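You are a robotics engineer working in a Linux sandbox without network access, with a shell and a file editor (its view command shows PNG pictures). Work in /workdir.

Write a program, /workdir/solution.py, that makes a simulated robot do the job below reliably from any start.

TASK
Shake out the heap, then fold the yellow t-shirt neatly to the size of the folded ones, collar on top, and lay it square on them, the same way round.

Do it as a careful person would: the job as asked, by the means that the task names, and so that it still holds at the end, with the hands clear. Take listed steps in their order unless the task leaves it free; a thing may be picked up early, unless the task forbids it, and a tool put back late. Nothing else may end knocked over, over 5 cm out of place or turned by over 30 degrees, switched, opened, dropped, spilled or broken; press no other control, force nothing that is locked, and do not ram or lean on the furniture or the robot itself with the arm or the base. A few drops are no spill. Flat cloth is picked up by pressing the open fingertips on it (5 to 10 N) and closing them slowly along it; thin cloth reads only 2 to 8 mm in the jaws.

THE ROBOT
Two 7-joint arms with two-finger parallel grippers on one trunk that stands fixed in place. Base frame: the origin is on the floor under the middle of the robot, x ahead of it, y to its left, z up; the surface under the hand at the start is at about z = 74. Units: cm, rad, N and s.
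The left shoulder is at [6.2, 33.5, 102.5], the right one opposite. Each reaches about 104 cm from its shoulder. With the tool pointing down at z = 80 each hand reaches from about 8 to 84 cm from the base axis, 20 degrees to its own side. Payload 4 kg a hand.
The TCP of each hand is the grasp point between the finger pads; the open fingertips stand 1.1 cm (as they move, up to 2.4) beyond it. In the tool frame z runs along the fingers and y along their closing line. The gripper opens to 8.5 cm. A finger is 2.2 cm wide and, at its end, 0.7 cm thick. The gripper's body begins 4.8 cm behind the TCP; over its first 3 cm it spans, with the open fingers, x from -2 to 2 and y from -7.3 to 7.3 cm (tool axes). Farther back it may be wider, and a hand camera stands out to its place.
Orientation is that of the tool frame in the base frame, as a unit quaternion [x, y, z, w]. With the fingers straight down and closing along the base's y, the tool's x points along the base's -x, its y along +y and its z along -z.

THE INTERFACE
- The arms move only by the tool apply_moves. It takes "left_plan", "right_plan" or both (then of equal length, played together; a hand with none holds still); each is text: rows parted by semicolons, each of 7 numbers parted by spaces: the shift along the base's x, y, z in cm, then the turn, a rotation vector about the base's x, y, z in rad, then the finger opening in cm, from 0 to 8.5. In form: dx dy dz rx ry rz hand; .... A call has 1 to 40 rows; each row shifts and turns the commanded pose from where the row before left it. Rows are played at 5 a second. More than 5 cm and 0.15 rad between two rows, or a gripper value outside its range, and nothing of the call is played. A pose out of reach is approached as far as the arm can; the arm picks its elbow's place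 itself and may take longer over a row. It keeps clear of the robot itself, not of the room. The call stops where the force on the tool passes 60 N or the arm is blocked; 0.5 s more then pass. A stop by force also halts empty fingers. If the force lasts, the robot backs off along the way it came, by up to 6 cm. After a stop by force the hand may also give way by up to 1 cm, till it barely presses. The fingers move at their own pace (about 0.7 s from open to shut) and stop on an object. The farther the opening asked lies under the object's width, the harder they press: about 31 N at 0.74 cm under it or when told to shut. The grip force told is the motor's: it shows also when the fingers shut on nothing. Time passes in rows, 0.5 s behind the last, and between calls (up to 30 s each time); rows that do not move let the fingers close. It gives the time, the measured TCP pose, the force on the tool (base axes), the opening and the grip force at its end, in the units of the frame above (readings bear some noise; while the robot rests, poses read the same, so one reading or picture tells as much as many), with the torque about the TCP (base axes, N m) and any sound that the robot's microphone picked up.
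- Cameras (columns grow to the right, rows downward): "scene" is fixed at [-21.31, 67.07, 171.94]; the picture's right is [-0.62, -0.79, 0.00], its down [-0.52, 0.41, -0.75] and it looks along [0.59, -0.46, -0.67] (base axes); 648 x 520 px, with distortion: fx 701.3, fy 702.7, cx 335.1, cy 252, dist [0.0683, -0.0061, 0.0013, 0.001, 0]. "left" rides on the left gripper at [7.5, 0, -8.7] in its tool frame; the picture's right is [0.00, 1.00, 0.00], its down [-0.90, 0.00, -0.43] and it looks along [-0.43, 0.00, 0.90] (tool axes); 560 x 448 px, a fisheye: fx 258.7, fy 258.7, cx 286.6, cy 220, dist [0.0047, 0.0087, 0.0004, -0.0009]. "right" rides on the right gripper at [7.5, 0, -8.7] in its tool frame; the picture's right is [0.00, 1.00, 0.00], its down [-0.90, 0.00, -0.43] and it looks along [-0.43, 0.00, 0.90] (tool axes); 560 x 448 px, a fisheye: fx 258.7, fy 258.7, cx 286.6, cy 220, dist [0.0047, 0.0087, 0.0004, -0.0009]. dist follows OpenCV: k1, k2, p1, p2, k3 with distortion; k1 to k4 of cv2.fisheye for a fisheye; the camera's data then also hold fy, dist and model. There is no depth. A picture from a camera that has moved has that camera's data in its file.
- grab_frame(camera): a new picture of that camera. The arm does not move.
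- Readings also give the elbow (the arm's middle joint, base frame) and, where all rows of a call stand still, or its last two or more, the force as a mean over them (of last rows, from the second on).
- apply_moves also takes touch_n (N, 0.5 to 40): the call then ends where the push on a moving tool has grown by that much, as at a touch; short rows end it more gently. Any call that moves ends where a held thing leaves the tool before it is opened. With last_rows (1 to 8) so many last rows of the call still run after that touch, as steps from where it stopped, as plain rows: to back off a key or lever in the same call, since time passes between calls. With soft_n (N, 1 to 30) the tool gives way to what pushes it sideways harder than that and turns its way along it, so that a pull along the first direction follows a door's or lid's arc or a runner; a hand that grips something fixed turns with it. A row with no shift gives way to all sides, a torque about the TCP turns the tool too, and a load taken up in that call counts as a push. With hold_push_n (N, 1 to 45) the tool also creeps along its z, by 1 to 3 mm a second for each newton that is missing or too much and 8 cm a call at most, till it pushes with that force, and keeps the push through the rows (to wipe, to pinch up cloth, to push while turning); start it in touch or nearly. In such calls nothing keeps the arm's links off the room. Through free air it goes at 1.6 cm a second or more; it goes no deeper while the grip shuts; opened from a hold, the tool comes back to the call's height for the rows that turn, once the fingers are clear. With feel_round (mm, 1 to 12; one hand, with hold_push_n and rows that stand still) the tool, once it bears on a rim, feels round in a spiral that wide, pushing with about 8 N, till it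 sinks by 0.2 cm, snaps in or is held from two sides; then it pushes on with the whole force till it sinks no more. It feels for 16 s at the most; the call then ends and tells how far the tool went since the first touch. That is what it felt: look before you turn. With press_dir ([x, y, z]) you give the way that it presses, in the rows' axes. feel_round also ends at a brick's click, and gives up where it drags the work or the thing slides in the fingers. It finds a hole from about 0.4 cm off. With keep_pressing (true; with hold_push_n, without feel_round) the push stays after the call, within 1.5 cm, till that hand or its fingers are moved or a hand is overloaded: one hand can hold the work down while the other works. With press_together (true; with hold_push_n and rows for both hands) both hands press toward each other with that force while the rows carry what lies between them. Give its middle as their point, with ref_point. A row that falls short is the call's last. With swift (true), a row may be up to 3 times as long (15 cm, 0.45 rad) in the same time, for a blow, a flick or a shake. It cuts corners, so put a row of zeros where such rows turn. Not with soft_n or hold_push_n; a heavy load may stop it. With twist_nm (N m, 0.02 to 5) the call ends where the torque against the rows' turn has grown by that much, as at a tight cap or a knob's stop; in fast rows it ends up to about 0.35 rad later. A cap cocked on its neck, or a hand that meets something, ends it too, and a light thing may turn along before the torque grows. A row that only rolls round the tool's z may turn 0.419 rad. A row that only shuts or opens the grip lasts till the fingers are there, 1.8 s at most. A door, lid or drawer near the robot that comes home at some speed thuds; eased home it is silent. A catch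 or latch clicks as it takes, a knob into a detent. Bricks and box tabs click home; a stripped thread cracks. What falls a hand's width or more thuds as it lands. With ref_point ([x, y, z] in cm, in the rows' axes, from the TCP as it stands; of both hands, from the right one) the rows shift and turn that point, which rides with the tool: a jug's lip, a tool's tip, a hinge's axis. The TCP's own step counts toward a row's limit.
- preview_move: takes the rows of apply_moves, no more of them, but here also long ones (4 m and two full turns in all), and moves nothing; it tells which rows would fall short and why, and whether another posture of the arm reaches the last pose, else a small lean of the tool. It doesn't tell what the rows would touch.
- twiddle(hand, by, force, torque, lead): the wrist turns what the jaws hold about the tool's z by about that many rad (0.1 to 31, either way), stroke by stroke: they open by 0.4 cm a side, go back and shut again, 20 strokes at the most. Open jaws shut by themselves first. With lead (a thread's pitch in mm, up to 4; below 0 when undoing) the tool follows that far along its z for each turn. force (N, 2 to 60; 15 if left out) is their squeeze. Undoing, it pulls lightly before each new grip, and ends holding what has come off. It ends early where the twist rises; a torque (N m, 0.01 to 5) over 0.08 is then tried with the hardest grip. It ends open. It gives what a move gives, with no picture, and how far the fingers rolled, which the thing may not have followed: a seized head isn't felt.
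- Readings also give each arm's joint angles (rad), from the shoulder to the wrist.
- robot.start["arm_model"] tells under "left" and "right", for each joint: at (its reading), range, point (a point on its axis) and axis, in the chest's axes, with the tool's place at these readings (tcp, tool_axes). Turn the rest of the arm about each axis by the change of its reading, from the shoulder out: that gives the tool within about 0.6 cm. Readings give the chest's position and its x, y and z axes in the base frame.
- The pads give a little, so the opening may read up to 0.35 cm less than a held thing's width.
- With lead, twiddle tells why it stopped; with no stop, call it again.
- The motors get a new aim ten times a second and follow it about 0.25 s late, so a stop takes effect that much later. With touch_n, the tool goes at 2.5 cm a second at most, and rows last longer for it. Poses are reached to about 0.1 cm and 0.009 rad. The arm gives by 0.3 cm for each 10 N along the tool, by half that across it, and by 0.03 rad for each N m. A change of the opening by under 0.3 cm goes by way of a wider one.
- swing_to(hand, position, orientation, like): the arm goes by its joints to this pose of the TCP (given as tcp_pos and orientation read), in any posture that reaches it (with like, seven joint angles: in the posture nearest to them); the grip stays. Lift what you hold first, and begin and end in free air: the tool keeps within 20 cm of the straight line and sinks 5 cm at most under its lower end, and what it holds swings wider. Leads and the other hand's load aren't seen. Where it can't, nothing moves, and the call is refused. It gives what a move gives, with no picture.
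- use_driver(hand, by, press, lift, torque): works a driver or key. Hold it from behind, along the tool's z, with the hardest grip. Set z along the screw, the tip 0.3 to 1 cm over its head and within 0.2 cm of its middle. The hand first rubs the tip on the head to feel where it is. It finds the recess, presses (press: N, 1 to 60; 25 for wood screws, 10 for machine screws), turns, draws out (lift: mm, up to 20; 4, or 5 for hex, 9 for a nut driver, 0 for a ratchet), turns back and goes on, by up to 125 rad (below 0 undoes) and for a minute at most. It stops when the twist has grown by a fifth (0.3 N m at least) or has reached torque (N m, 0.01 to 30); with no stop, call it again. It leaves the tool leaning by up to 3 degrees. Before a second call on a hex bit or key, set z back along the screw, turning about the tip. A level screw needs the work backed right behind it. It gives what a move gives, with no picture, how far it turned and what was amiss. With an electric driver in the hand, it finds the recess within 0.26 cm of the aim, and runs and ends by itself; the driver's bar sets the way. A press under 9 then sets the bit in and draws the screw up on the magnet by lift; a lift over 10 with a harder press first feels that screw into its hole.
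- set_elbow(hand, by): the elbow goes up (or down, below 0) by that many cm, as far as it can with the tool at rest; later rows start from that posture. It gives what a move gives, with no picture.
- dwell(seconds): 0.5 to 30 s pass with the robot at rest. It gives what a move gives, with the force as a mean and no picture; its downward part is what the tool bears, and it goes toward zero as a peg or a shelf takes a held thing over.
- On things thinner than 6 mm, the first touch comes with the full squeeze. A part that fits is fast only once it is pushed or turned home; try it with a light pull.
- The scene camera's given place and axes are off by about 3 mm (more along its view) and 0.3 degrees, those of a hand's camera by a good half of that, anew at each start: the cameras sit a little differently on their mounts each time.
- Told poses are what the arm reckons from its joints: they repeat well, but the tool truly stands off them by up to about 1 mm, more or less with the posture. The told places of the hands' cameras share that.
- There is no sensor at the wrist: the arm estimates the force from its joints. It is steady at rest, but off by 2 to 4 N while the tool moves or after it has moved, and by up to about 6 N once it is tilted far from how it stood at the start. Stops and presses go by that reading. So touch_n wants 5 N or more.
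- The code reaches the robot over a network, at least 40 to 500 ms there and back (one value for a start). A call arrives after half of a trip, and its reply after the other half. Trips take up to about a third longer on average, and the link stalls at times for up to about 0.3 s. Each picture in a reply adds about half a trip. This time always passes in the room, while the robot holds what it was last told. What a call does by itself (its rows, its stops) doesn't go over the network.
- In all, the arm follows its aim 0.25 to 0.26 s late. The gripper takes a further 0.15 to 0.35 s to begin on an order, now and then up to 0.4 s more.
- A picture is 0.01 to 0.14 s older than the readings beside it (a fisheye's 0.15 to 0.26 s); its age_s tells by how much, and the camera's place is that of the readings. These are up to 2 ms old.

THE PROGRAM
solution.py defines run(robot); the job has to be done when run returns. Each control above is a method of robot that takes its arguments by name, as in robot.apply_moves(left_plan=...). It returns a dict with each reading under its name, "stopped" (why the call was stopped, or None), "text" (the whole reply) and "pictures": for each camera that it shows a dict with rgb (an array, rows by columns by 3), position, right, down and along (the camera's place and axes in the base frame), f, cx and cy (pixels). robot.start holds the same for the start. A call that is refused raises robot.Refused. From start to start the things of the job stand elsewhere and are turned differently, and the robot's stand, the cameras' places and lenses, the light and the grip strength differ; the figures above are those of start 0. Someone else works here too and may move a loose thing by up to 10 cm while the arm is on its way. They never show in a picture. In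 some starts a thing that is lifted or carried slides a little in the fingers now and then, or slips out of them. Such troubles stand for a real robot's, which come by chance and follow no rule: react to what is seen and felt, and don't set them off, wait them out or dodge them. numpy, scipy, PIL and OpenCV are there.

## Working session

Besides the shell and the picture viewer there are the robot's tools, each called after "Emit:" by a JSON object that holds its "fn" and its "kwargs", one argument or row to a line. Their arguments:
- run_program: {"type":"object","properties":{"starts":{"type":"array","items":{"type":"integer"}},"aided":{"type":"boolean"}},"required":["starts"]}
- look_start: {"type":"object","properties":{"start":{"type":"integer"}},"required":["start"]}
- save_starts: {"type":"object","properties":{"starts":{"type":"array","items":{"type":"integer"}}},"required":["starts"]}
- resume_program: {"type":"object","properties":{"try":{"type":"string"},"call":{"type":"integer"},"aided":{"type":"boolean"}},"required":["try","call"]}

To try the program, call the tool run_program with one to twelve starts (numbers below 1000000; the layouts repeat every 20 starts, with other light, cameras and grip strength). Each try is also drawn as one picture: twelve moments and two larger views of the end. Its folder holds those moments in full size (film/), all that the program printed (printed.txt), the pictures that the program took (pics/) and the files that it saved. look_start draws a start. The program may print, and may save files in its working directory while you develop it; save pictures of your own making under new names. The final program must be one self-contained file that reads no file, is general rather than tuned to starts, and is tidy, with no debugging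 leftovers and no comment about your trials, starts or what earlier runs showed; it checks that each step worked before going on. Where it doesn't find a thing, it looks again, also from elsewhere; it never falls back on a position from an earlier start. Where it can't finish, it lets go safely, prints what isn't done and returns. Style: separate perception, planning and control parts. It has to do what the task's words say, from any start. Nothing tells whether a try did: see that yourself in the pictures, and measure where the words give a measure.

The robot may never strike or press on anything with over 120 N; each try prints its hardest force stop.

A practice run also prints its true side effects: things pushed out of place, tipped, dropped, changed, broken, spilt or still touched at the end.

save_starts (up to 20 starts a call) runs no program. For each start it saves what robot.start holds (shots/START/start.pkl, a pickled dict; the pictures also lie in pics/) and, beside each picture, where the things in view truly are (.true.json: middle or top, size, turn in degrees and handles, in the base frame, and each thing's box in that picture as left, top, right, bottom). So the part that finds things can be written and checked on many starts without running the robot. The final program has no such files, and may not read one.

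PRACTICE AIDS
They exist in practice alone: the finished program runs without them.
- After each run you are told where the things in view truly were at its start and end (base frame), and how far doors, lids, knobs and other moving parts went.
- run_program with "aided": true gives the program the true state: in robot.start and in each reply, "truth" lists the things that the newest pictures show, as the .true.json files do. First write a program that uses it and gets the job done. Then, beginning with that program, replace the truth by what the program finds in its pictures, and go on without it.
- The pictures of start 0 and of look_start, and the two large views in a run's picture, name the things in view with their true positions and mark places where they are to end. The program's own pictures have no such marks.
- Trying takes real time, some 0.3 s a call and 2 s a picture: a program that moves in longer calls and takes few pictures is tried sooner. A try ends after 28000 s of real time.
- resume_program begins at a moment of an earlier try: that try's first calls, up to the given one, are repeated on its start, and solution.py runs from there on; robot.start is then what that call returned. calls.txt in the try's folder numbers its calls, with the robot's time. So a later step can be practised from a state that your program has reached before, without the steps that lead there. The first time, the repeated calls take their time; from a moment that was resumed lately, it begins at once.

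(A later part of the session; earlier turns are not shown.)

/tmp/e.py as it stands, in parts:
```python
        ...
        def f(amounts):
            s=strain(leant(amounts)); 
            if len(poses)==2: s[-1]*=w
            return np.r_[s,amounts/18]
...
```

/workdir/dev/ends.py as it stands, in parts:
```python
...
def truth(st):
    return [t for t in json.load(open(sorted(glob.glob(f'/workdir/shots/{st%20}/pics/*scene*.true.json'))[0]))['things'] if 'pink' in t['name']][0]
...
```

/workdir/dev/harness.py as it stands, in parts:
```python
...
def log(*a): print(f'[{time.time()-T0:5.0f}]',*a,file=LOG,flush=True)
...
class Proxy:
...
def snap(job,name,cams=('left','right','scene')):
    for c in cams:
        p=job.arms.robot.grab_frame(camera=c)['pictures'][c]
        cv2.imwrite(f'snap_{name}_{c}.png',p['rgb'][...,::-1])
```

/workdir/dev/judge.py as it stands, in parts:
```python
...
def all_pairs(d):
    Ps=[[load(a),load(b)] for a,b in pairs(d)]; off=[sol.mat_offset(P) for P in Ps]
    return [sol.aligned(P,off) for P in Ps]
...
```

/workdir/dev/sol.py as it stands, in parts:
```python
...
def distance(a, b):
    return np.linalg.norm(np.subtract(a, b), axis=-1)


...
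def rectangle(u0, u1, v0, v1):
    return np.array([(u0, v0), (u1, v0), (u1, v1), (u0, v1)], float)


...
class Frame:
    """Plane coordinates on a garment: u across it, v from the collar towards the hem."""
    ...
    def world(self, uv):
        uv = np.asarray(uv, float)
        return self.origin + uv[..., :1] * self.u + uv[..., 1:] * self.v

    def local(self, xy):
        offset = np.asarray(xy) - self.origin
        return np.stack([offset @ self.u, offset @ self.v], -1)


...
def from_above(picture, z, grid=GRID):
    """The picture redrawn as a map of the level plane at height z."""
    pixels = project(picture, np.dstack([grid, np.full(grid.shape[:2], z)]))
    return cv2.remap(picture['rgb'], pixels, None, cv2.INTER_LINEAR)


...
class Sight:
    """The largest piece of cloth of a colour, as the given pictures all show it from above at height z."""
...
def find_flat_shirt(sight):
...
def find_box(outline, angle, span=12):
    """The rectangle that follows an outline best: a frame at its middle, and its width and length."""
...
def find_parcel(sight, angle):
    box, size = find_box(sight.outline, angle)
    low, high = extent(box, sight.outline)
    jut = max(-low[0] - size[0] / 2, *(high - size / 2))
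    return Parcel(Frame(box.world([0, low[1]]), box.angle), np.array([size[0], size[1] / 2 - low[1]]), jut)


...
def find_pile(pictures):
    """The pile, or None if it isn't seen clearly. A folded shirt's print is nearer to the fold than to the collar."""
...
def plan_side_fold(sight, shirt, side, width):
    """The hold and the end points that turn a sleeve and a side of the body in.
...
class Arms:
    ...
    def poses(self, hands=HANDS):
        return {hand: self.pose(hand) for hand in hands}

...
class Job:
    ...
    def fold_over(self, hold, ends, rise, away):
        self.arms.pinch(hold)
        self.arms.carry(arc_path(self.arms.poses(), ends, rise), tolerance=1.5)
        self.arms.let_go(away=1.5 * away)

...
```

```bash
cd /workdir; cat dev/story.py; python3 dev/story.py 043; ls runs | tail -30; cat dev/harness.py
```

```text
import sys,glob,pickle; sys.path.insert(0,'/workdir/dev')
from sol import *; import judge, ends
from multiprocessing import Pool
np.set_printoptions(precision=1,suppress=True)
def one(d):
    out=[]; T=ends.truth(int(d.split('start')[-1])); F=Frame(np.array(T['centre'][:2]),T['yaw']+270); Ps=judge.all_pairs(d)
    for i,P in enumerate(Ps):
        z=P[0]['position'][2]; y=(P[0]['position'][1]+P[1]['position'][1])/2
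        if z>125:
            s=Sight(P,74.4); f=find_flat_shirt(s); out.append(f"{i}:{s.area:.0f}"+(f"/{f.overlap:.2f}/{f.flaw:.0f}{'T' if f.face_up else 'F'}" if f.overlap>0.8 else ''))
        elif y>0:
            s=Sight(P,74.9); p=find_parcel(s,-90); out.append(f"{i}:{p.size}j{p.jut:.1f}")
        else:
            s=Sight(P,79.3)
            if s.area>150 and distance(s.points.mean(0),F.origin)<10:
                lo,hi=extent(F,s.outline); p=find_parcel(s,F.angle); out.append(f"{i}:ON{hi-lo}j{p.jut:.1f}a{p.frame.angle-F.angle:.0f}")
            else: out.append('pile')
    return d.split('start')[-1]+': '+' '.join(out)
if __name__=='__main__':
    print('\n'.join(Pool(8).map(one,[d for r in sys.argv[1:] for d in sorted(glob.glob(f'/workdir/runs/{r}*'))])))
400: pile 1:268 2:583 3:704 4:867 5:1165/0.94/0T 6:1035/0.87/23F 7:1115/0.96/0F 8:[16.  38.4]j0.8 9:[16.8 19.9]j0.3 pile 11:ON[18.4 20.9]j0.8a5 12:ON[18.5 20.9]j0.6a4
401: pile 1:231 2:353 3:603 4:771 5:819 6:1133/0.96/0F 7:[15.6 38.4]j0.4 8:[15.6 19.2]j0.6 pile 10:ON[18.7 20.5]j1.1a-4 11:ON[18.9 20.5]j0.9a-2
402: pile 1:270 2:572 3:703 4:860 5:1136/0.96/0T 6:1029/0.86/21F 7:1147/0.96/0F 8:[15.  38.4]j0.4 9:[15.5 19.5]j0.2 pile 11:ON[17.8 20.3]j1.5a5 12:332 13:291 14:260 15:457 16:907 17:787 18:1120/0.95/0F 19:[15.3 38. ]j0.6 20:[15.6 19. ]j0.2 pile 22:ON[18.6 21.1]j1.9a4 23:377 24:314 25:298 26:405 27:684 28:871 29:1142/0.94/0T 30:1043/0.87/17F 31:1114/0.96/0F 32:[15.8 38.3]j0.5 33:[16.2 19.5]j0.3 pile 35:ON[18.  20.7]j1.2a1 36:ON[18.3 20.9]j1.2a1
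403: pile 1:272 2:602 3:714 4:867 5:1142/0.96/0T 6:1059/0.88/17F 7:1158/0.95/0F 8:[15.2 39. ]j2.6 9:607 10:706 11:859 12:601 13:535 14:781 15:835 16:1152/0.95/0T 17:1042/0.88/19F 18:1131/0.95/0F 19:[15.6 38.7]j0.6 20:[16.1 19.7]j0.4 pile 22:ON[17.4 20.6]j1.2a1 23:ON[17.1 20.9]j0.7a2
404: pile 1:235 2:386 3:1014 4:1103/0.97/0F 5:[15.7 38.2]j0.6 6:[16.4 19. ]j0.2 pile 8:ON[17.6 21.4]j0.9a-4 9:ON[17.7 21.5]j1.0a-4
405: pile 1:276 2:449 3:735 4:700 5:635 6:617 7:773 8:906 9:1153/0.96/0T 10:1042/0.87/18F 11:1169/0.94/0F 12:883 13:1004/0.86/24F 14:1153/0.95/0F 15:856 16:837 17:836 18:582 19:451 20:796 21:786 22:705 23:566 24:879 25:1179/0.94/0F 26:914 27:1058/0.89/23F 28:1170/0.94/0F 29:[15.4 39. ]j0.2 30:[16.4 19.4]j0.2 pile 32:ON[18.7 20.7]j1.7a-2 33:335 34:321 35:404 36:754 37:768 38:540 39:463 40:788 41:614 42:603 43:887 44:1190/0.93/0F 45:[15.9 39. ]j0.4 46:[16.3 19.3]j0.2 pile 48:ON[18.9 21.1]j1.4a-2 49:ON[19.1 21.3]j1.4a-0
406: pile 1:272 2:718 3:878 4:838 5:1129/0.95/0F 6:[16.1 38.6]j0.5 7:[16.5 19.7]j0.6 pile 9:ON[17.2 20.2]j0.4a-2 10:ON[17.3 20.7]j0.4a-2
407: pile 1:239 2:350 3:469 4:864 5:709 6:1012/0.81/34T 7:1044/0.90/0T 8:1024/0.86/28F 9:1153/0.94/0F 10:[15.9 38.4]j0.9 11:[16.8 19.4]j0.6 pile 13:ON[18.3 21.2]j1.3a-6 14:ON[18.5 21.3]j1.2a-6
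408: pile 1:230 2:333 3:1052/0.83/28F 4:812 5:1132/0.96/0T 6:1038/0.89/16F 7:1082/0.96/0F 8:[15.8 38.4]j0.4 9:[16.2 19. ]j0.6 pile 11:ON[17.6 20.1]j1.1a1 12:ON[17.6 20.3]j0.9a0
409: pile 1:241 2:363 3:375 4:439 5:543 6:508 7:738 8:852 9:1143/0.95/0F 10:[16.  38.6]j0.3 11:[16.5 19.3]j0.3 pile 13:ON[17.6 20.2]j1.4a0 14:ON[17.8 20.6]j1.1a-2
410: pile 1:269 2:578 3:708 4:850 5:1149/0.95/0T 6:1042/0.87/21F 7:1123/0.97/0F 8:846 9:806 10:848 11:730 12:480 13:847 14:1137/0.96/0T 15:1023/0.87/23F 16:1087/0.95/1F 17:[15.5 38.2]j0.6 18:[15.8 19.2]j0.4 pile 20:ON[18.  21.7]j1.2a12 21:356 22:316 23:259 24:440 25:662 26:816 27:1134/0.96/0T 28:1002/0.87/25F 29:1029/0.86/13F 30:1083/0.95/0F 31:[15.4 38.3]j0.7 32:[15.7 19.1]j0.7 pile 34:ON[18.  20.8]j1.3a6 35:ON[18.1 21.3]j1.4a6
411: pile 1:241 2:464 3:952 4:1125/0.96/0F 5:845 6:831 7:768 8:657 9:444 10:657 11:571 12:484 13:718 14:820 15:1129/0.96/0F 16:833 17:598 18:569 19:955/0.82/29T 20:1057/0.90/12F 21:1052/0.93/9F 22:1063/0.94/8F 23:1084/0.93/3F 24:1106/0.95/0F 25:[16.2 38.5]j0.5 26:[16.8 18.7]j0.4 pile 28:ON[17.8 21.4]j0.8a0 29:ON[18.2 21.3]j0.6a2
041_start354
041_start357
041_start358
041_start359
041_start362
041_start370
042_start10
042_start11
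042_start18
042_start24
042_start30
042_start31
042_start38
042_start4
042_start44
042_start50
042_start51
042_start58
043_start400
043_start401
043_start402
043_start403
043_start404
043_start405
043_start406
043_start407
043_start408
043_start409
043_start410
043_start411
import sys, os, time, inspect, pickle
import numpy as np, cv2
sys.path.insert(0,'/workdir/dev')
import sol
LOG=open('log.txt','a'); T0=time.time()
def log(*a): print(f'[{time.time()-T0:5.0f}]',*a,file=LOG,flush=True)
sol.note=lambda *a: log('>>>',*a)
np.set_printoptions(precision=1,suppress=True)
import re
START=int(re.search(r'start(\d+)',os.getcwd())[1]) if 'start' in os.getcwd() else -1
def claim():
    for i in range(99):
        try: os.mkdir(f'/workdir/dev/claim/{i}'); return i
        except FileExistsError: pass
OPT_ALL=False
class Proxy:
    def __init__(s,r): s.r=r; s.start=r.start; s.Refused=r.Refused; s.n=0; s.truth=r.start.get('truth')
    def __getattr__(s,name):
        def call(**kw):
            l=getattr(s.r,name)(**kw); s.n+=1
            if name=='preview_move': log('PREVIEW',l if OPT_ALL else l['text']); s.n-=0; return l
            if name=='grab_frame':
                if 'truth' in l: s.truth=l['truth']
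                for t in l.get('truth',[]):
                    if 'yellow' in t['name'] and kw['camera']=='left': log('   truth',*[t[k] for k in ('centre','top_z','corners','own_corners','neck')])
                return l
            who='/'.join(f.function for f in inspect.stack()[1:6] if f.function not in('play','follow','move','run','<module>','call','carry','_run_code','spread','spread_once','attempt'))[:34]
            hs=[h for h in sol.HANDS if h+'_plan' in kw] or sol.HANDS
            a=sol.Arms.__new__(sol.Arms); a.reading=l
            d=[]
            if 'left_tcp_pos' in l:
              for h in hs:
                p=a.pose(h); d.append(f"{h[0]}:{p.tip} y{p.yaw:.0f} ln{p.lean.round().astype(int)} F{np.array(l[h+'_force']).round().astype(int)} o{l[h+'_opening']} g{l[h+'_finger_force']:.0f} e{np.array(l[h+'_elbow']).round().astype(int)} q{l[h+'_joint angles'][0]:.1f},{l[h+'_joint angles'][1]:.1f},{l[h+'_joint angles'][2]:.1f},{l[h+'_joint angles'][6]:.1f}")
            log(f"#{s.n} t={l.get('t',0):.1f} {who}",*d,('STOP '+l['stopped']) if l['stopped'] else '')
            extra=[x for x in l['text'].split('\n') if not x.startswith(('t:','left_','right_','chest','left joints','right joints','stops so far'))]
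            if any(extra) and not l['stopped']: log('   TEXT',extra)
            return l
        return call
N=[0]
_init=sol.Sight.__init__
def init(s,pictures,z,*a,**k):
    _init(s,pictures,z,*a,**k)
    if len(pictures)<2 or (a and a[0]=='pink' and z!=78): return
    pickle.dump((pictures,z),open(f'sight{N[0]:02d}.pkl','wb'))
    c,r=sol.to_pixel(s.points.mean(0) if s.area else [46,16]).astype(int)
    vs=[v.copy() for v in s.views]
    cv2.drawContours(vs[1],sol.contours(s.mask),-1,(255,0,255),1)
    cv2.imwrite(f'top{N[0]:02d}.png',np.hstack([np.pad(v,((200,200),(200,200),(0,0)))[r+70:r+330,c+70:c+330] for v in vs])[...,::-1]); log('sight',N[0]); N[0]+=1
sol.Sight.__init__=init
import glob
def before_stack(robot,run,back=0):
    """job, sight and bundle as they were just before the stack step of an earlier try"""
    fs=sorted(glob.glob(f'/workdir/runs/{run}/sight*.pkl'))
    fs=fs[:len(fs)-back]
    job=sol.Job(Proxy(robot))
    Pp=pickle.load(open(fs[-2],'rb'))[0]; job.pile=sol.find_pile(Pp)
    P,z=pickle.load(open(fs[-3],'rb')); sight=sol.Sight(P,z)
    return job,sight,sol.find_parcel(sight,-90)
def snap(job,name,cams=('left','right','scene')):
    for c in cams:
        p=job.arms.robot.grab_frame(camera=c)['pictures'][c]
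        cv2.imwrite(f'snap_{name}_{c}.png',p['rgb'][...,::-1])
```

```bash
cd /workdir/runs/043_start411; ls; ls pics | head -30; sed -n 1,100p calls.txt | cut -c1-200
```

```text
calls.txt
film
film.png
pics
printed.txt
solution.py
000_left.json
000_left.png
000_right.json
000_right.png
000_scene.json
000_scene.png
002_left.json
002_left.png
003_right.json
003_right.png
006_left.json
006_left.png
007_right.json
007_right.png
023_left.json
023_left.png
024_right.json
024_right.png
045_left.json
045_left.png
046_right.json
046_right.png
063_left.json
063_left.png
064_right.json
064_right.png
086_left.json
086_left.png
087_right.json
087_right.png
1 3.2 s apply_moves
2 3.5 s grab_frame
3 4.1 s grab_frame
4 7.6 s apply_moves
5 8.0 s grab_frame
6 8.6 s grab_frame
7 11.6 s apply_moves
8 14.1 s apply_moves
9 15.8 s apply_moves
10 17.5 s apply_moves
11 19.1 s apply_moves
12 23.4 s apply_moves
13 29.4 s apply_moves
14 34.0 s apply_moves
15 35.5 s apply_moves
16 37.2 s apply_moves
17 39.8 s apply_moves
18 40.2 s grab_frame
19 40.7 s grab_frame
20 44.4 s apply_moves
21 46.1 s apply_moves
22 47.7 s apply_moves
23 50.0 s apply_moves
24 52.6 s apply_moves
25 56.7 s apply_moves
26 59.8 s apply_moves
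27 60.8 s apply_moves
28 65.6 s apply_moves
29 70.9 s apply_moves
30 73.2 s apply_moves
31 75.0 s apply_moves
32 77.3 s apply_moves
33 77.6 s grab_frame
34 78.2 s grab_frame
35 81.2 s apply_moves
36 82.9 s apply_moves
37 84.6 s apply_moves
38 86.4 s apply_moves
39 88.8 s apply_moves
40 94.0 s apply_moves
41 95.8 s apply_moves
42 100.1 s apply_moves
43 101.6 s apply_moves
44 103.3 s apply_moves
45 106.3 s apply_moves
46 106.7 s grab_frame
47 107.2 s grab_frame
48 111.2 s apply_moves
49 112.8 s apply_moves
50 114.4 s apply_moves
51 116.6 s apply_moves
52 118.7 s apply_moves
53 121.4 s apply_moves
54 122.9 s apply_moves
55 124.7 s apply_moves
56 126.5 s apply_moves
57 128.2 s apply_moves
58 129.8 s apply_moves
59 131.5 s apply_moves
60 133.0 s apply_moves
61 134.7 s apply_moves
62 136.6 s apply_moves
63 138.3 s apply_moves
64 140.5 s apply_moves
65 140.9 s grab_frame
66 141.4 s grab_frame
67 144.2 s apply_moves
68 145.8 s apply_moves
69 147.4 s apply_moves
70 149.7 s apply_moves
71 153.7 s apply_moves
72 156.5 s apply_moves
73 157.6 s apply_moves
74 162.4 s apply_moves
75 167.8 s apply_moves
76 169.4 s apply_moves
77 171.2 s apply_moves
78 174.0 s apply_moves
79 174.4 s grab_frame
80 174.9 s grab_frame
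81 178.5 s apply_moves
82 181.0 s apply_moves
83 182.6 s apply_moves
84 184.5 s apply_moves
85 186.8 s apply_moves
86 190.6 s apply_moves
87 193.2 s apply_moves
88 194.3 s apply_moves
89 199.0 s apply_moves
90 203.8 s apply_moves
91 205.2 s apply_moves
92 207.1 s apply_moves
93 209.3 s apply_moves
94 209.7 s grab_frame
95 210.3 s grab_frame
96 213.8 s apply_moves
97 216.3 s apply_moves
98 218.0 s apply_moves
99 220.4 s apply_moves
100 224.4 s apply_moves
```

```bash
cd /workdir; cat dev/judge.py | head -40; cat > solution.py <<'EOF'
import sys; sys.path.insert(0,'/workdir/dev')
from harness import *
import judge
def run(robot):
    job=sol.Job(Proxy(robot))
    Ps=judge.all_pairs('/workdir/runs/043_start411')
    job.pile=sol.find_pile(Ps[0])
    sight=sol.Sight(Ps[4],74.4); flat=sol.find_flat_shirt(sight); log(flat)
    try:
        for side in (1,-1):
            hold,ends=sol.plan_side_fold(sight,flat.frame,side,job.pile.size[0]); log(hold,ends)
            snap(job,f'pre{side}',('scene',))
            job.fold_over(hold,ends,0.8,-side*flat.frame.u)
    except sol.Setback as s:
        log('SETBACK',s)
    snap(job,'end')
EOF
```

```text
"""Measures the end of tries of the self-contained program against the true place of the pile."""
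import sys,glob,json,re,cv2,numpy as np
sys.path.insert(0,'/workdir/dev'); import sol, ends, relief
from multiprocessing import Pool
def load(f):
    d=json.load(open(f[:-4]+'.json')); d={k:(np.array(v) if isinstance(v,list) else v) for k,v in d.items()}; d['rgb']=cv2.imread(f)[...,::-1].copy(); return d
def pairs(d):
    fs=[f for f in sorted(glob.glob(d+'/pics/*.png')) if not f.split('/')[-1].startswith('000')]
    return [(a,b) for a,b in zip(fs,fs[1:]) if 'left' in a.split('/')[-1] and 'right' in b.split('/')[-1]]
def all_pairs(d):
    Ps=[[load(a),load(b)] for a,b in pairs(d)]; off=[sol.mat_offset(P) for P in Ps]
    return [sol.aligned(P,off) for P in Ps]
def one(d,n=256):
    st=int(d.split('start')[-1]); T=ends.truth(st); Ps=all_pairs(d); P=Ps[-1]
    F=sol.Frame(np.array(T['centre'][:2]),T['yaw']+270); k=n/29; uv=(np.mgrid[:n,:n][::-1].transpose(1,2,0)-n/2)/k; out=[]
    s=sol.Sight(P,79.3); lo,hi=sol.extent(F,s.outline); p=sol.find_parcel(s,F.angle); half=np.array([9,9.95])
    h,c,u,v=relief.relief(P,F,np.arange(78,83.5,0.1)); m=(abs(u)<7)&(abs(v)<8)&(c>0.3)
    txt=f"{st} looks {len(Ps)} ext {(hi-lo).round(1)} box {p.size.round(1)} edge_off {abs(np.r_[lo+half,hi-half]).max():.1f} jut {p.jut:.1f} ang {p.frame.angle-F.angle:.0f} top {np.percentile(h[m],[5,50,95]).round(1) if m.any() else ''}"
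    for i in (0,1):
        v=sol.from_above(P[i],79.3,F.world(uv))[...,::-1].copy()
        for m,c in((0,(255,0,0)),(2.5,(0,0,255))): cv2.rectangle(v,(int(n/2-(9+m)*k),int(n/2-(9.95+m)*k)),(int(n/2+(9+m)*k),int(n/2+(9.95+m)*k)),c,1)
        cv2.putText(v,str(st),(3,12),0,.4,(0,0,0),1); out.append(v)
    return txt,out
if __name__=='__main__':
    R=Pool(8).map(one,[d for r in sys.argv[1:] for d in sorted(glob.glob(f'/workdir/runs/{r}*'),key=lambda d:int(d.split('start')[-1]))])
    print('\n'.join(r[0] for r in R)); ims=[v for r in R for v in r[1]]
    while len(ims)>6 and len(ims)%6: ims.append(ims[0]*0)
    cv2.imwrite('/tmp/a.png',np.vstack([np.hstack(ims[i:i+6]) for i in range(0,len(ims),6)]))
```

Emit:
{"fn": "resume_program", "kwargs": {
  "try": "043_start411",
  "call": 45
}}

```text
start 411: the program ran to its end; ended at 136 s after 17 calls; force stops 0; side effects: tee is still touched; picture: runs/044_start411/film.png
truly, at the start (base frame, cm): yellow t-shirt middle [44.2, 14.8, 77.1], its own corners (two of the hem, then the upper outer ends) [[50.1, 15.0, 74.2], [49.3, 10.1, 74.1], [45.1, 5.3, 74.1], [41.7, 17.1, 74.1]], the middle of its top edge [45.9, 10.8, 77.6], 20% lying open; folded pink t-shirt middle [44.4, -25.9, 77.0], turned -72.0 degrees; folded blue t-shirt middle [44.7, -24.9, 75.0], turned -74.0 degrees
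truly, at the end (base frame, cm): yellow t-shirt middle [43.5, 16.8, 74.6], its own corners (two of the hem, then the upper outer ends) [[48.3, -2.7, 75.1], [33.7, -3.0, 74.3], [31.4, 24.2, 74.1], [45.4, 23.9, 75.4]], the middle of its top edge [44.4, 34.2, 74.2], 70% lying open; folded blue t-shirt middle [44.7, -24.9, 75.0], turned -74.0 degrees; folded pink t-shirt middle [44.4, -25.9, 77.0], turned -72.0 degrees
```

```bash
cd /workdir; cp dev/final_043.py solution.py; cd runs/044_start411; cut -c1-330 log.txt; python3 -c "
import cv2,numpy as np
a=[cv2.imread(f'snap_end_{c}.png') for c in ('left','right')]
cv2.imwrite('/tmp/a.png',np.hstack(a))"
```

```text
[  275] sight 0
[  275] sight 1
[  275] Flat(frame=Frame(origin=array([44.8, 35.3]), angle=272.1425398224369), overlap=np.float64(0.964203071313372), flaw=np.float64(0.0), face_up=False)
[  275] Hold(grasps={'left': Grasp(point=array([63.4, 25.9]), closing=array([1., 0.]), opening=3.0, slide=-0.9), 'right': Grasp(point=array([59.6, -0.6]), closing=array([1., 0.]), opening=3.0, slide=-0.9)}, poses={'left': Pose(tip=array([63.4, 25.9, 74. ]), yaw=-267.8574601775631, lean=array([0., 0.])), 'right': Pose(tip=array([
[  278] #2 t=113.0 pinch/fold_over l:[63.3 26.  87. ] y-268 ln[0 0] F[0 0 0] o2.96 g0 e[ 36  35 132] q-0.0,0.8,-0.3,1.2 r:[59.7 -0.6 87. ] y-88 ln[0 0] F[1 0 0] o2.99 g0 e[ 42 -26 123] q0.2,1.1,-1.0,0.7 
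[  283] #3 t=115.5 pinch/fold_over l:[63.4 25.8 74.1] y-268 ln[0 0] F[1 2 0] o2.96 g0 e[ 40  34 127] q-0.0,1.0,-0.3,1.2 r:[59.6 -0.6 74.1] y-88 ln[0 0] F[2 1 2] o2.99 g0 e[ 45 -26 118] q0.2,1.2,-0.9,0.6 
[  289] #4 t=117.2 pinch/fold_over l:[63.5 25.8 74. ] y-268 ln[0 0] F[-1  2  6] o3.04 g1 e[ 40  34 127] q-0.0,1.0,-0.3,1.2 r:[59.7 -0.6 74. ] y-88 ln[0 0] F[0 0 7] o3.04 g0 e[ 45 -26 118] q0.2,1.2,-0.9,0.6 
[  295] #5 t=119.3 pinch/fold_over l:[62.6 25.7 74. ] y-268 ln[0 0] F[-2  1  9] o0.29 g5 e[ 40  34 128] q-0.0,0.9,-0.3,1.2 r:[58.8 -0.5 74.1] y-88 ln[0 0] F[3 2 6] o0.23 g24 e[ 44 -26 118] q0.2,1.2,-0.9,0.6 
[  302] #6 t=121.5 tighten/pinch/fold_over l:[62.5 25.7 74.1] y-268 ln[0 0] F[-2  1  3] o0.23 g24 e[ 40  34 127] q-0.0,0.9,-0.3,1.2 
[  311] #7 t=124.0 fold_over l:[45.2 25.2 74.8] y-268 ln[0 0] F[-2  2  0] o0.23 g24 e[ 32  33 136] q0.0,0.7,-0.3,1.0 r:[48.6 -1.1 74.6] y-88 ln[0 0] F[0 0 2] o0.23 g24 e[ 42 -28 124] q0.2,1.1,-0.9,0.3 
[  317] #8 t=125.5 let_go/fold_over l:[45.2 25.2 75. ] y-268 ln[0 0] F[-1  1 -1] o3.04 g0 e[ 32  33 136] q0.0,0.7,-0.3,1.0 r:[48.6 -1.2 74.8] y-88 ln[0 0] F[0 0 1] o3.04 g0 e[ 42 -28 124] q0.2,1.1,-0.9,0.3 
[  323] #9 t=127.3 let_go/fold_over l:[43.7 25.2 86. ] y-268 ln[0 0] F[0 3 0] o3.04 g0 e[ 23  35 141] q-0.1,0.4,-0.4,1.1 r:[47.2 -1.2 85.8] y-88 ln[0 0] F[1 0 1] o3.04 g0 e[ 38 -30 129] q0.1,0.9,-1.0,0.4 
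[  323] Hold(grasps={'left': Grasp(point=array([28.6, 24.7]), closing=array([-1., -0.]), opening=3.0, slide=-0.9), 'right': Grasp(point=array([32.6, -1.1]), closing=array([-1., -0.]), opening=3.0, slide=-0.9)}, poses={'left': Pose(tip=array([28.6, 24.7, 74. ]), yaw=-267.8574601775631, lean=array([-0.7, 17.4])), 'right': Pose(tip
[  324] #11 t=129.4 pinch/fold_over l:[28.6 24.7 87.3] y-268 ln[ 0 17] F[0 3 2] o3.04 g0 e[ 16  30 143] q0.3,0.3,-0.4,0.5 r:[32.5 -1.2 87.2] y-88 ln[ 0 14] F[1 0 0] o3.04 g0 e[ 31 -36 136] q-0.1,0.7,-1.2,0.1 
[  327] #12 t=131.2 pinch/fold_over l:[28.6 24.7 74.5] y-268 ln[-1 18] F[0 2 7] o3.04 g1 e[ 27  21 137] q0.5,0.6,-0.2,0.1 r:[32.6 -1.  74.4] y-88 ln[-1 14] F[-1  0  2] o3.04 g0 e[ 36 -28 131] q0.2,0.8,-0.8,-0.2 
[  332] #13 t=132.8 pinch/fold_over l:[28.6 24.8 74.5] y-268 ln[-1 17] F[-1  1  7] o3.04 g1 e[ 27  21 137] q0.5,0.6,-0.2,0.1 r:[32.6 -1.  74.3] y-88 ln[-1 14] F[ 0 -2  7] o3.07 g0 e[ 36 -28 132] q0.2,0.8,-0.8,-0.2 
[  339] #14 t=134.6 pinch/fold_over l:[29.5 24.8 74.4] y-268 ln[-1 17] F[-3  2  5] o0.0 g18 e[ 28  22 137] q0.5,0.6,-0.2,0.2 r:[33.4 -0.9 74.4] y-88 ln[-1 14] F[-2 -1  7] o0.2 g24 e[ 37 -29 131] q0.2,0.8,-0.8,-0.1 
[  339] SETBACK the cloth is not in the fingers
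```

View /tmp/a.png

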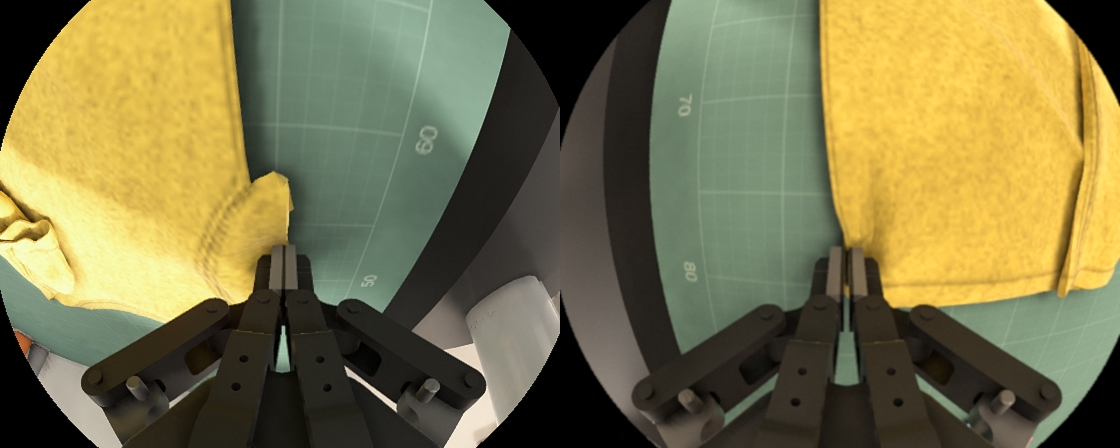

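```bash
cd /workdir; cat > /tmp/sl.py <<'EOF'
import sys,glob; sys.path.insert(0,'/workdir/dev')
from sol import *; import judge
from multiprocessing import Pool
np.set_printoptions(precision=1,suppress=True)
cases=[(411,4,'BAD'),(411,15,'BAD'),(410,7,'BAD'),(405,11,'BAD'),(405,14,'BAD'),(405,25,'BAD'),(411,24,'ok'),(410,16,'ok'),(405,28,'ok'),(405,44,'ok'),(400,7,'ok'),(404,4,'ok')]
def one(c):
    st,i,t=c
    Ps=judge.all_pairs(f'/workdir/runs/043_start{st}'); s=Sight(Ps[i],74.4); f=find_flat_shirt(s)
    n=300;k=n/20; uv=(np.mgrid[:n,:n][::-1].transpose(1,2,0))/k+[-23,0]
    v=from_above(Ps[i][0],74.4,f.frame.world(uv))[...,::-1].copy()
    h,e=plan_side_fold(s,f.frame,-1,18); g=h.grasps['left']; p=f.frame.local(g.point)
    for d in (-1.5,1.5):
        a=((p+[d,-1.1]-[-23,0])*k).astype(int); b=((p+[d,1.1]-[-23,0])*k).astype(int); cv2.line(v,tuple(map(int,a)),tuple(map(int,b)),(0,0,255),1)
    cv2.putText(v,f'{st}:{i} {t} ln{np.linalg.norm(h.poses["left"].lean):.0f} x{g.point[0]:.1f}',(3,12),0,.45,(0,0,0),1)
    return v
ims=Pool(8).map(one,cases)
cv2.imwrite('/tmp/a.png',np.vstack([np.hstack(ims[i:i+6]) for i in (0,6)]))
EOF
python3 /tmp/sl.py
```

```text
(no output)
```

View /tmp/a.png

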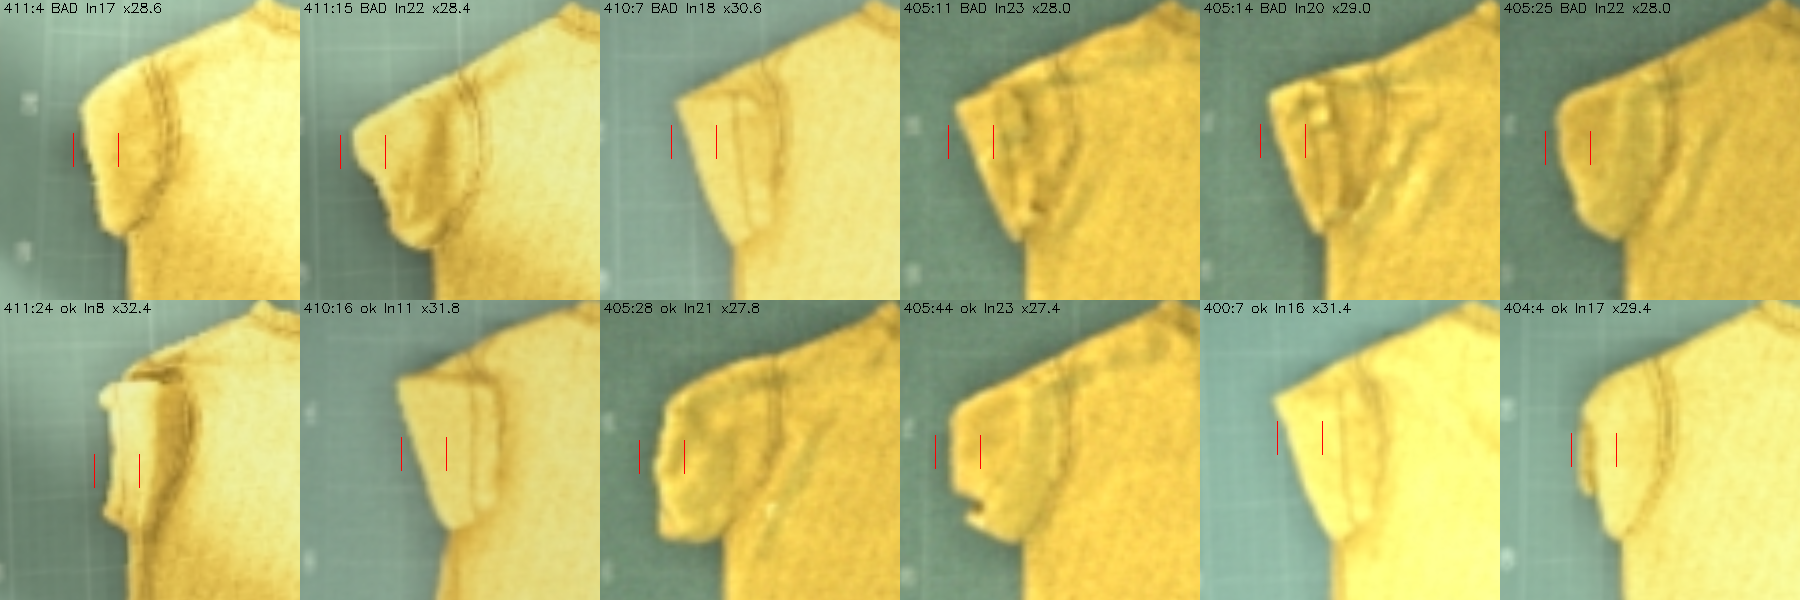

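```bash
cd /workdir; cat > /tmp/j.py <<'EOF'
import sys,glob; sys.path.insert(0,'/workdir/dev')
from sol import *; import judge, ends
from multiprocessing import Pool
np.set_printoptions(precision=1,suppress=True)
cases=[(402,11),(402,22),(405,32),(410,20),(409,13),(407,13),(405,48),(410,34),(403,22),(406,9),(411,28),(400,11)]
def one(c):
    st,i=c; T=ends.truth(st); F=Frame(np.array(T['centre'][:2]),T['yaw']+270)
    Ps=judge.all_pairs(f'/workdir/runs/043_start{st}'); s=Sight(Ps[i],79.3); p=find_parcel(s,F.angle)
    n=290;k=n/27; uv=(np.mgrid[:n,:n][::-1].transpose(1,2,0)-n/2)/k
    v=from_above(Ps[i][1],79.3,F.world(uv))[...,::-1].copy()
    box,size=find_box(s.outline,F.angle)
    cv2.polylines(v,[(F.local(box.world(rectangle(-1,1,-1,1)*size/2))*k+n/2).astype('i4')],True,(0,0,255))
    cv2.polylines(v,[(F.local(s.outline)*k+n/2).astype('i4')],True,(255,0,255))
    cv2.polylines(v,[(rectangle(-9,9,-9.95,9.95)*k+n/2).astype('i4')],True,(255,0,0))
    cv2.putText(v,f'{st}:{i} j{p.jut:.1f} {size}',(3,12),0,.45,(0,0,0),1)
    return v
ims=Pool(8).map(one,cases)
cv2.imwrite('/tmp/a.png',np.vstack([np.hstack(ims[i:i+6]) for i in (0,6)]))
EOF
python3 /tmp/j.py; cat dev/widths.py | head -30
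```

```text
import sys,glob,pickle,re; sys.path.insert(0,'/workdir/dev')
from sol import *
from multiprocessing import Pool
np.set_printoptions(precision=1,suppress=True,linewidth=200)
def one(d):
    L=open(d+'/log.txt').read().split('\n'); out=[]; last=None; flat=None
    for i,l in enumerate(L):
        m=re.search(r'\] sight (\d+)',l)
        if m: last=int(m[1])
        if '>>> see' in l: flat=last; first=True
        if '>>> parcel' in l and first:
            first=False
            S=Sight(*pickle.load(open(f'{d}/sight{flat:02d}.pkl','rb'))); F=find_flat_shirt(S); T=Sight(*pickle.load(open(f'{d}/sight{last:02d}.pkl','rb')))
            for side in (1,-1):
                cloth=F.frame.local(S.points)*[side,1]; up=cloth[cloth[:,1]<24]; v=up[up[:,0]>up[:,0].max()-3,1].mean()
                p=abs(edge_point(S,F.frame,[0,v],[side,0])[0]); hp=abs(edge_point(S,F.frame,[0,35],[side,0])[0])
                area=(up[:,0]>14.3).sum()/25
                e=[abs(edge_point(T,F.frame,[0,w],[side,0])[0]) for w in (6,10,15,20,27,34)]
                out.append((int(d.split('/')[-1][:3]),int(d.split('start')[-1]),side,v,p,area,hp,*e))
    return out
if __name__=='__main__':
    R=np.array([r for o in Pool(8).map(one,[d for r in sys.argv[1:] for d in sorted(glob.glob(f'/workdir/runs/{r}_*'))]) for r in o])
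    np.save('/tmp/w.npy',R)
    for side in (1,-1):
        A=R[R[:,2]==side]; print(A[np.lexsort((A[:,4],A[:,0]))])
```

View /tmp/a.png

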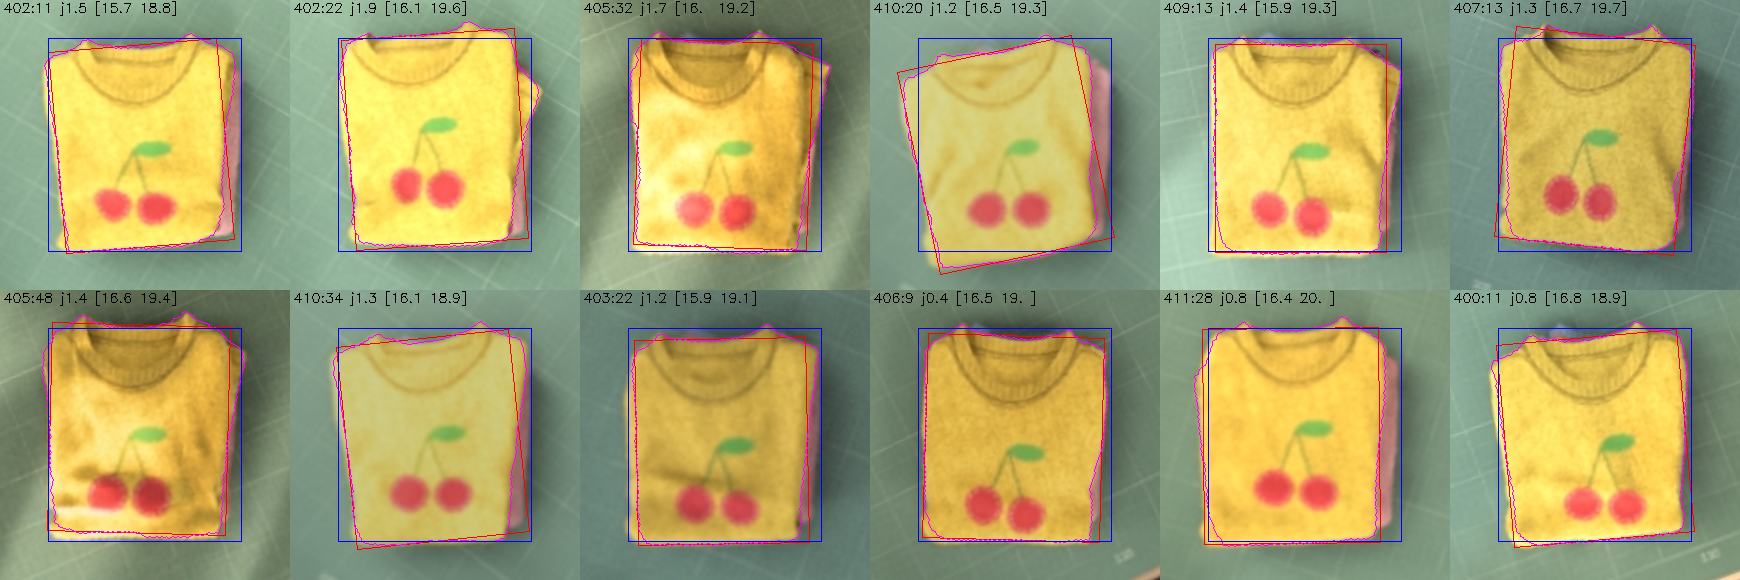

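```bash
cd /workdir; cat > /tmp/prof.py <<'EOF'
import sys,glob; sys.path.insert(0,'/workdir/dev')
from sol import *; import judge, ends
from multiprocessing import Pool
np.set_printoptions(precision=1,suppress=True,linewidth=200)
def one(d):
    st=int(d.split('start')[-1]); T=ends.truth(st); F=Frame(np.array(T['centre'][:2]),T['yaw']+270); out=[]
    try: Ps=judge.all_pairs(d)
    except Exception as e: return out
    last=-5
    for i,P in enumerate(Ps):
        z=P[0]['position'][2]; y=(P[0]['position'][1]+P[1]['position'][1])/2
        if z>125 or y>0: continue
        s=Sight(P,79.3)
        if not(s.area>150 and distance(s.points.mean(0),F.origin)<6) or i==last+1: continue
        last=i
        box,size=find_box(s.outline,F.angle); p=find_parcel(s,F.angle)
        pr=np.vstack(s.prints)
        if len(pr)<50: continue
        u0=box.local(pr)[:,0].mean(); L=box.local(s.outline)-[u0,0]
        prof=[[ (sg*L[(L[:,1]>a)&(L[:,1]<b),0]).max() for a,b in ((-9,-5),(-5,-2),(-2,2),(3,7))] for sg in (-1,1)]
        out.append([int(d.split('/')[-1][:3]),st,*prof[0],*prof[1],p.jut,size[0],box.angle-F.angle])
    return out
if __name__=='__main__':
    R=np.array([r for o in Pool(8).map(one,[d for r in sys.argv[1:] for d in sorted(glob.glob(f'/workdir/runs/{r}_*'))]) for r in o])
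    for r in np.unique(R[:,0]):
        A=R[R[:,0]==r]; print(int(r),len(A),'mean',A[:,2:].mean(0),'sd',A[:,2:].std(0),'max jut',np.sort(A[:,10])[-4:])
EOF
python3 /tmp/prof.py 030 038 041 042 043; grep -n "for hand, v, line, z" -B3 -A4 dev/sol_038.py dev/sol_041.py | cut -c1-190
```

```text
30 13 mean [ 9.2  9.1  8.8  8.6  9.6  9.5  9.   8.3  1.2 17.3  1.3] sd [0.9 0.8 0.8 0.7 0.9 0.9 0.8 0.7 0.5 0.7 4.4] max jut [1.5 1.5 1.5 2.4]
38 13 mean [ 9.8  9.7  9.5  9.2  9.2  9.1  8.8  8.1  0.9 17.6 -0.5] sd [1.  1.  1.  0.8 0.9 0.9 1.  0.9 0.3 0.9 2.6] max jut [1.1 1.3 1.3 1.4]
41 14 mean [10.1 10.   9.6  9.   9.1  9.1  8.8  8.3  1.1 17.6 -1.4] sd [0.7 0.8 0.6 0.4 0.9 1.  0.9 0.9 0.3 1.  3.7] max jut [1.4 1.4 1.5 1.6]
42 12 mean [ 9.5  9.4  9.   8.5  9.1  8.9  8.6  8.2  1.1 16.9  1. ] sd [0.9 0.9 0.9 0.7 0.9 0.9 0.7 0.5 0.2 0.9 3. ] max jut [1.2 1.4 1.4 1.4]
43 16 mean [ 8.8  8.7  8.5  8.2  9.1  9.   8.6  7.8  1.2 16.4  1. ] sd [0.8 0.8 0.8 0.7 0.7 0.7 0.6 0.5 0.3 0.4 4.4] max jut [1.4 1.5 1.7 1.9]
dev/sol_038.py-634-    sleeve = upper[upper[:, 0] > upper[:, 0].max() - 3, 1].mean()
dev/sol_038.py-635-    hem = np.percentile(cloth[cloth[:, 0] > 10, 1], 99.5) - 2
dev/sol_038.py-636-    grasps, ends = {}, {}
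dev/sol_038.py:637:    for hand, v, line, z in (('left', sleeve, width / 2 - 0.35, 1.3), ('right', hem, width / 2 - 0.95, 1.0)):
dev/sol_038.py-638-        point = edge_point(sight, shirt, [0, v], [side, 0])
dev/sol_038.py-639-        grasps[hand] = edge_grasp(shirt.world(point), side * shirt.u)
dev/sol_038.py-640-        ends[hand] = np.r_[shirt.world([side * (2 * line + 2.3) - point[0], v]), TABLE + z]
dev/sol_038.py-641-    return plan_hold(grasps), ends
--
dev/sol_041.py-638-    hem = np.percentile(cloth[cloth[:, 0] > 10, 1], 99.5) - 2
dev/sol_041.py-639-    slack = 0.035 * max(SLEEVE_AREA - np.sum(upper[:, 0] > BODY_HALF) / PX ** 2, 0)
dev/sol_041.py-640-    grasps, ends = {}, {}
dev/sol_041.py:641:    for hand, v, line, z in (('left', sleeve, width / 2 - 0.3 - slack, 1.3), ('right', hem, width / 2 - 0.95, 1.0)):
dev/sol_041.py-642-        point = edge_point(sight, shirt, [0, v], [side, 0])
dev/sol_041.py-643-        grasps[hand] = edge_grasp(shirt.world(point), side * shirt.u)
dev/sol_041.py-644-        ends[hand] = np.r_[shirt.world([side * (2 * line + 2.3) - point[0], v]), TABLE + z]
dev/sol_041.py-645-    return plan_hold(grasps), ends
```

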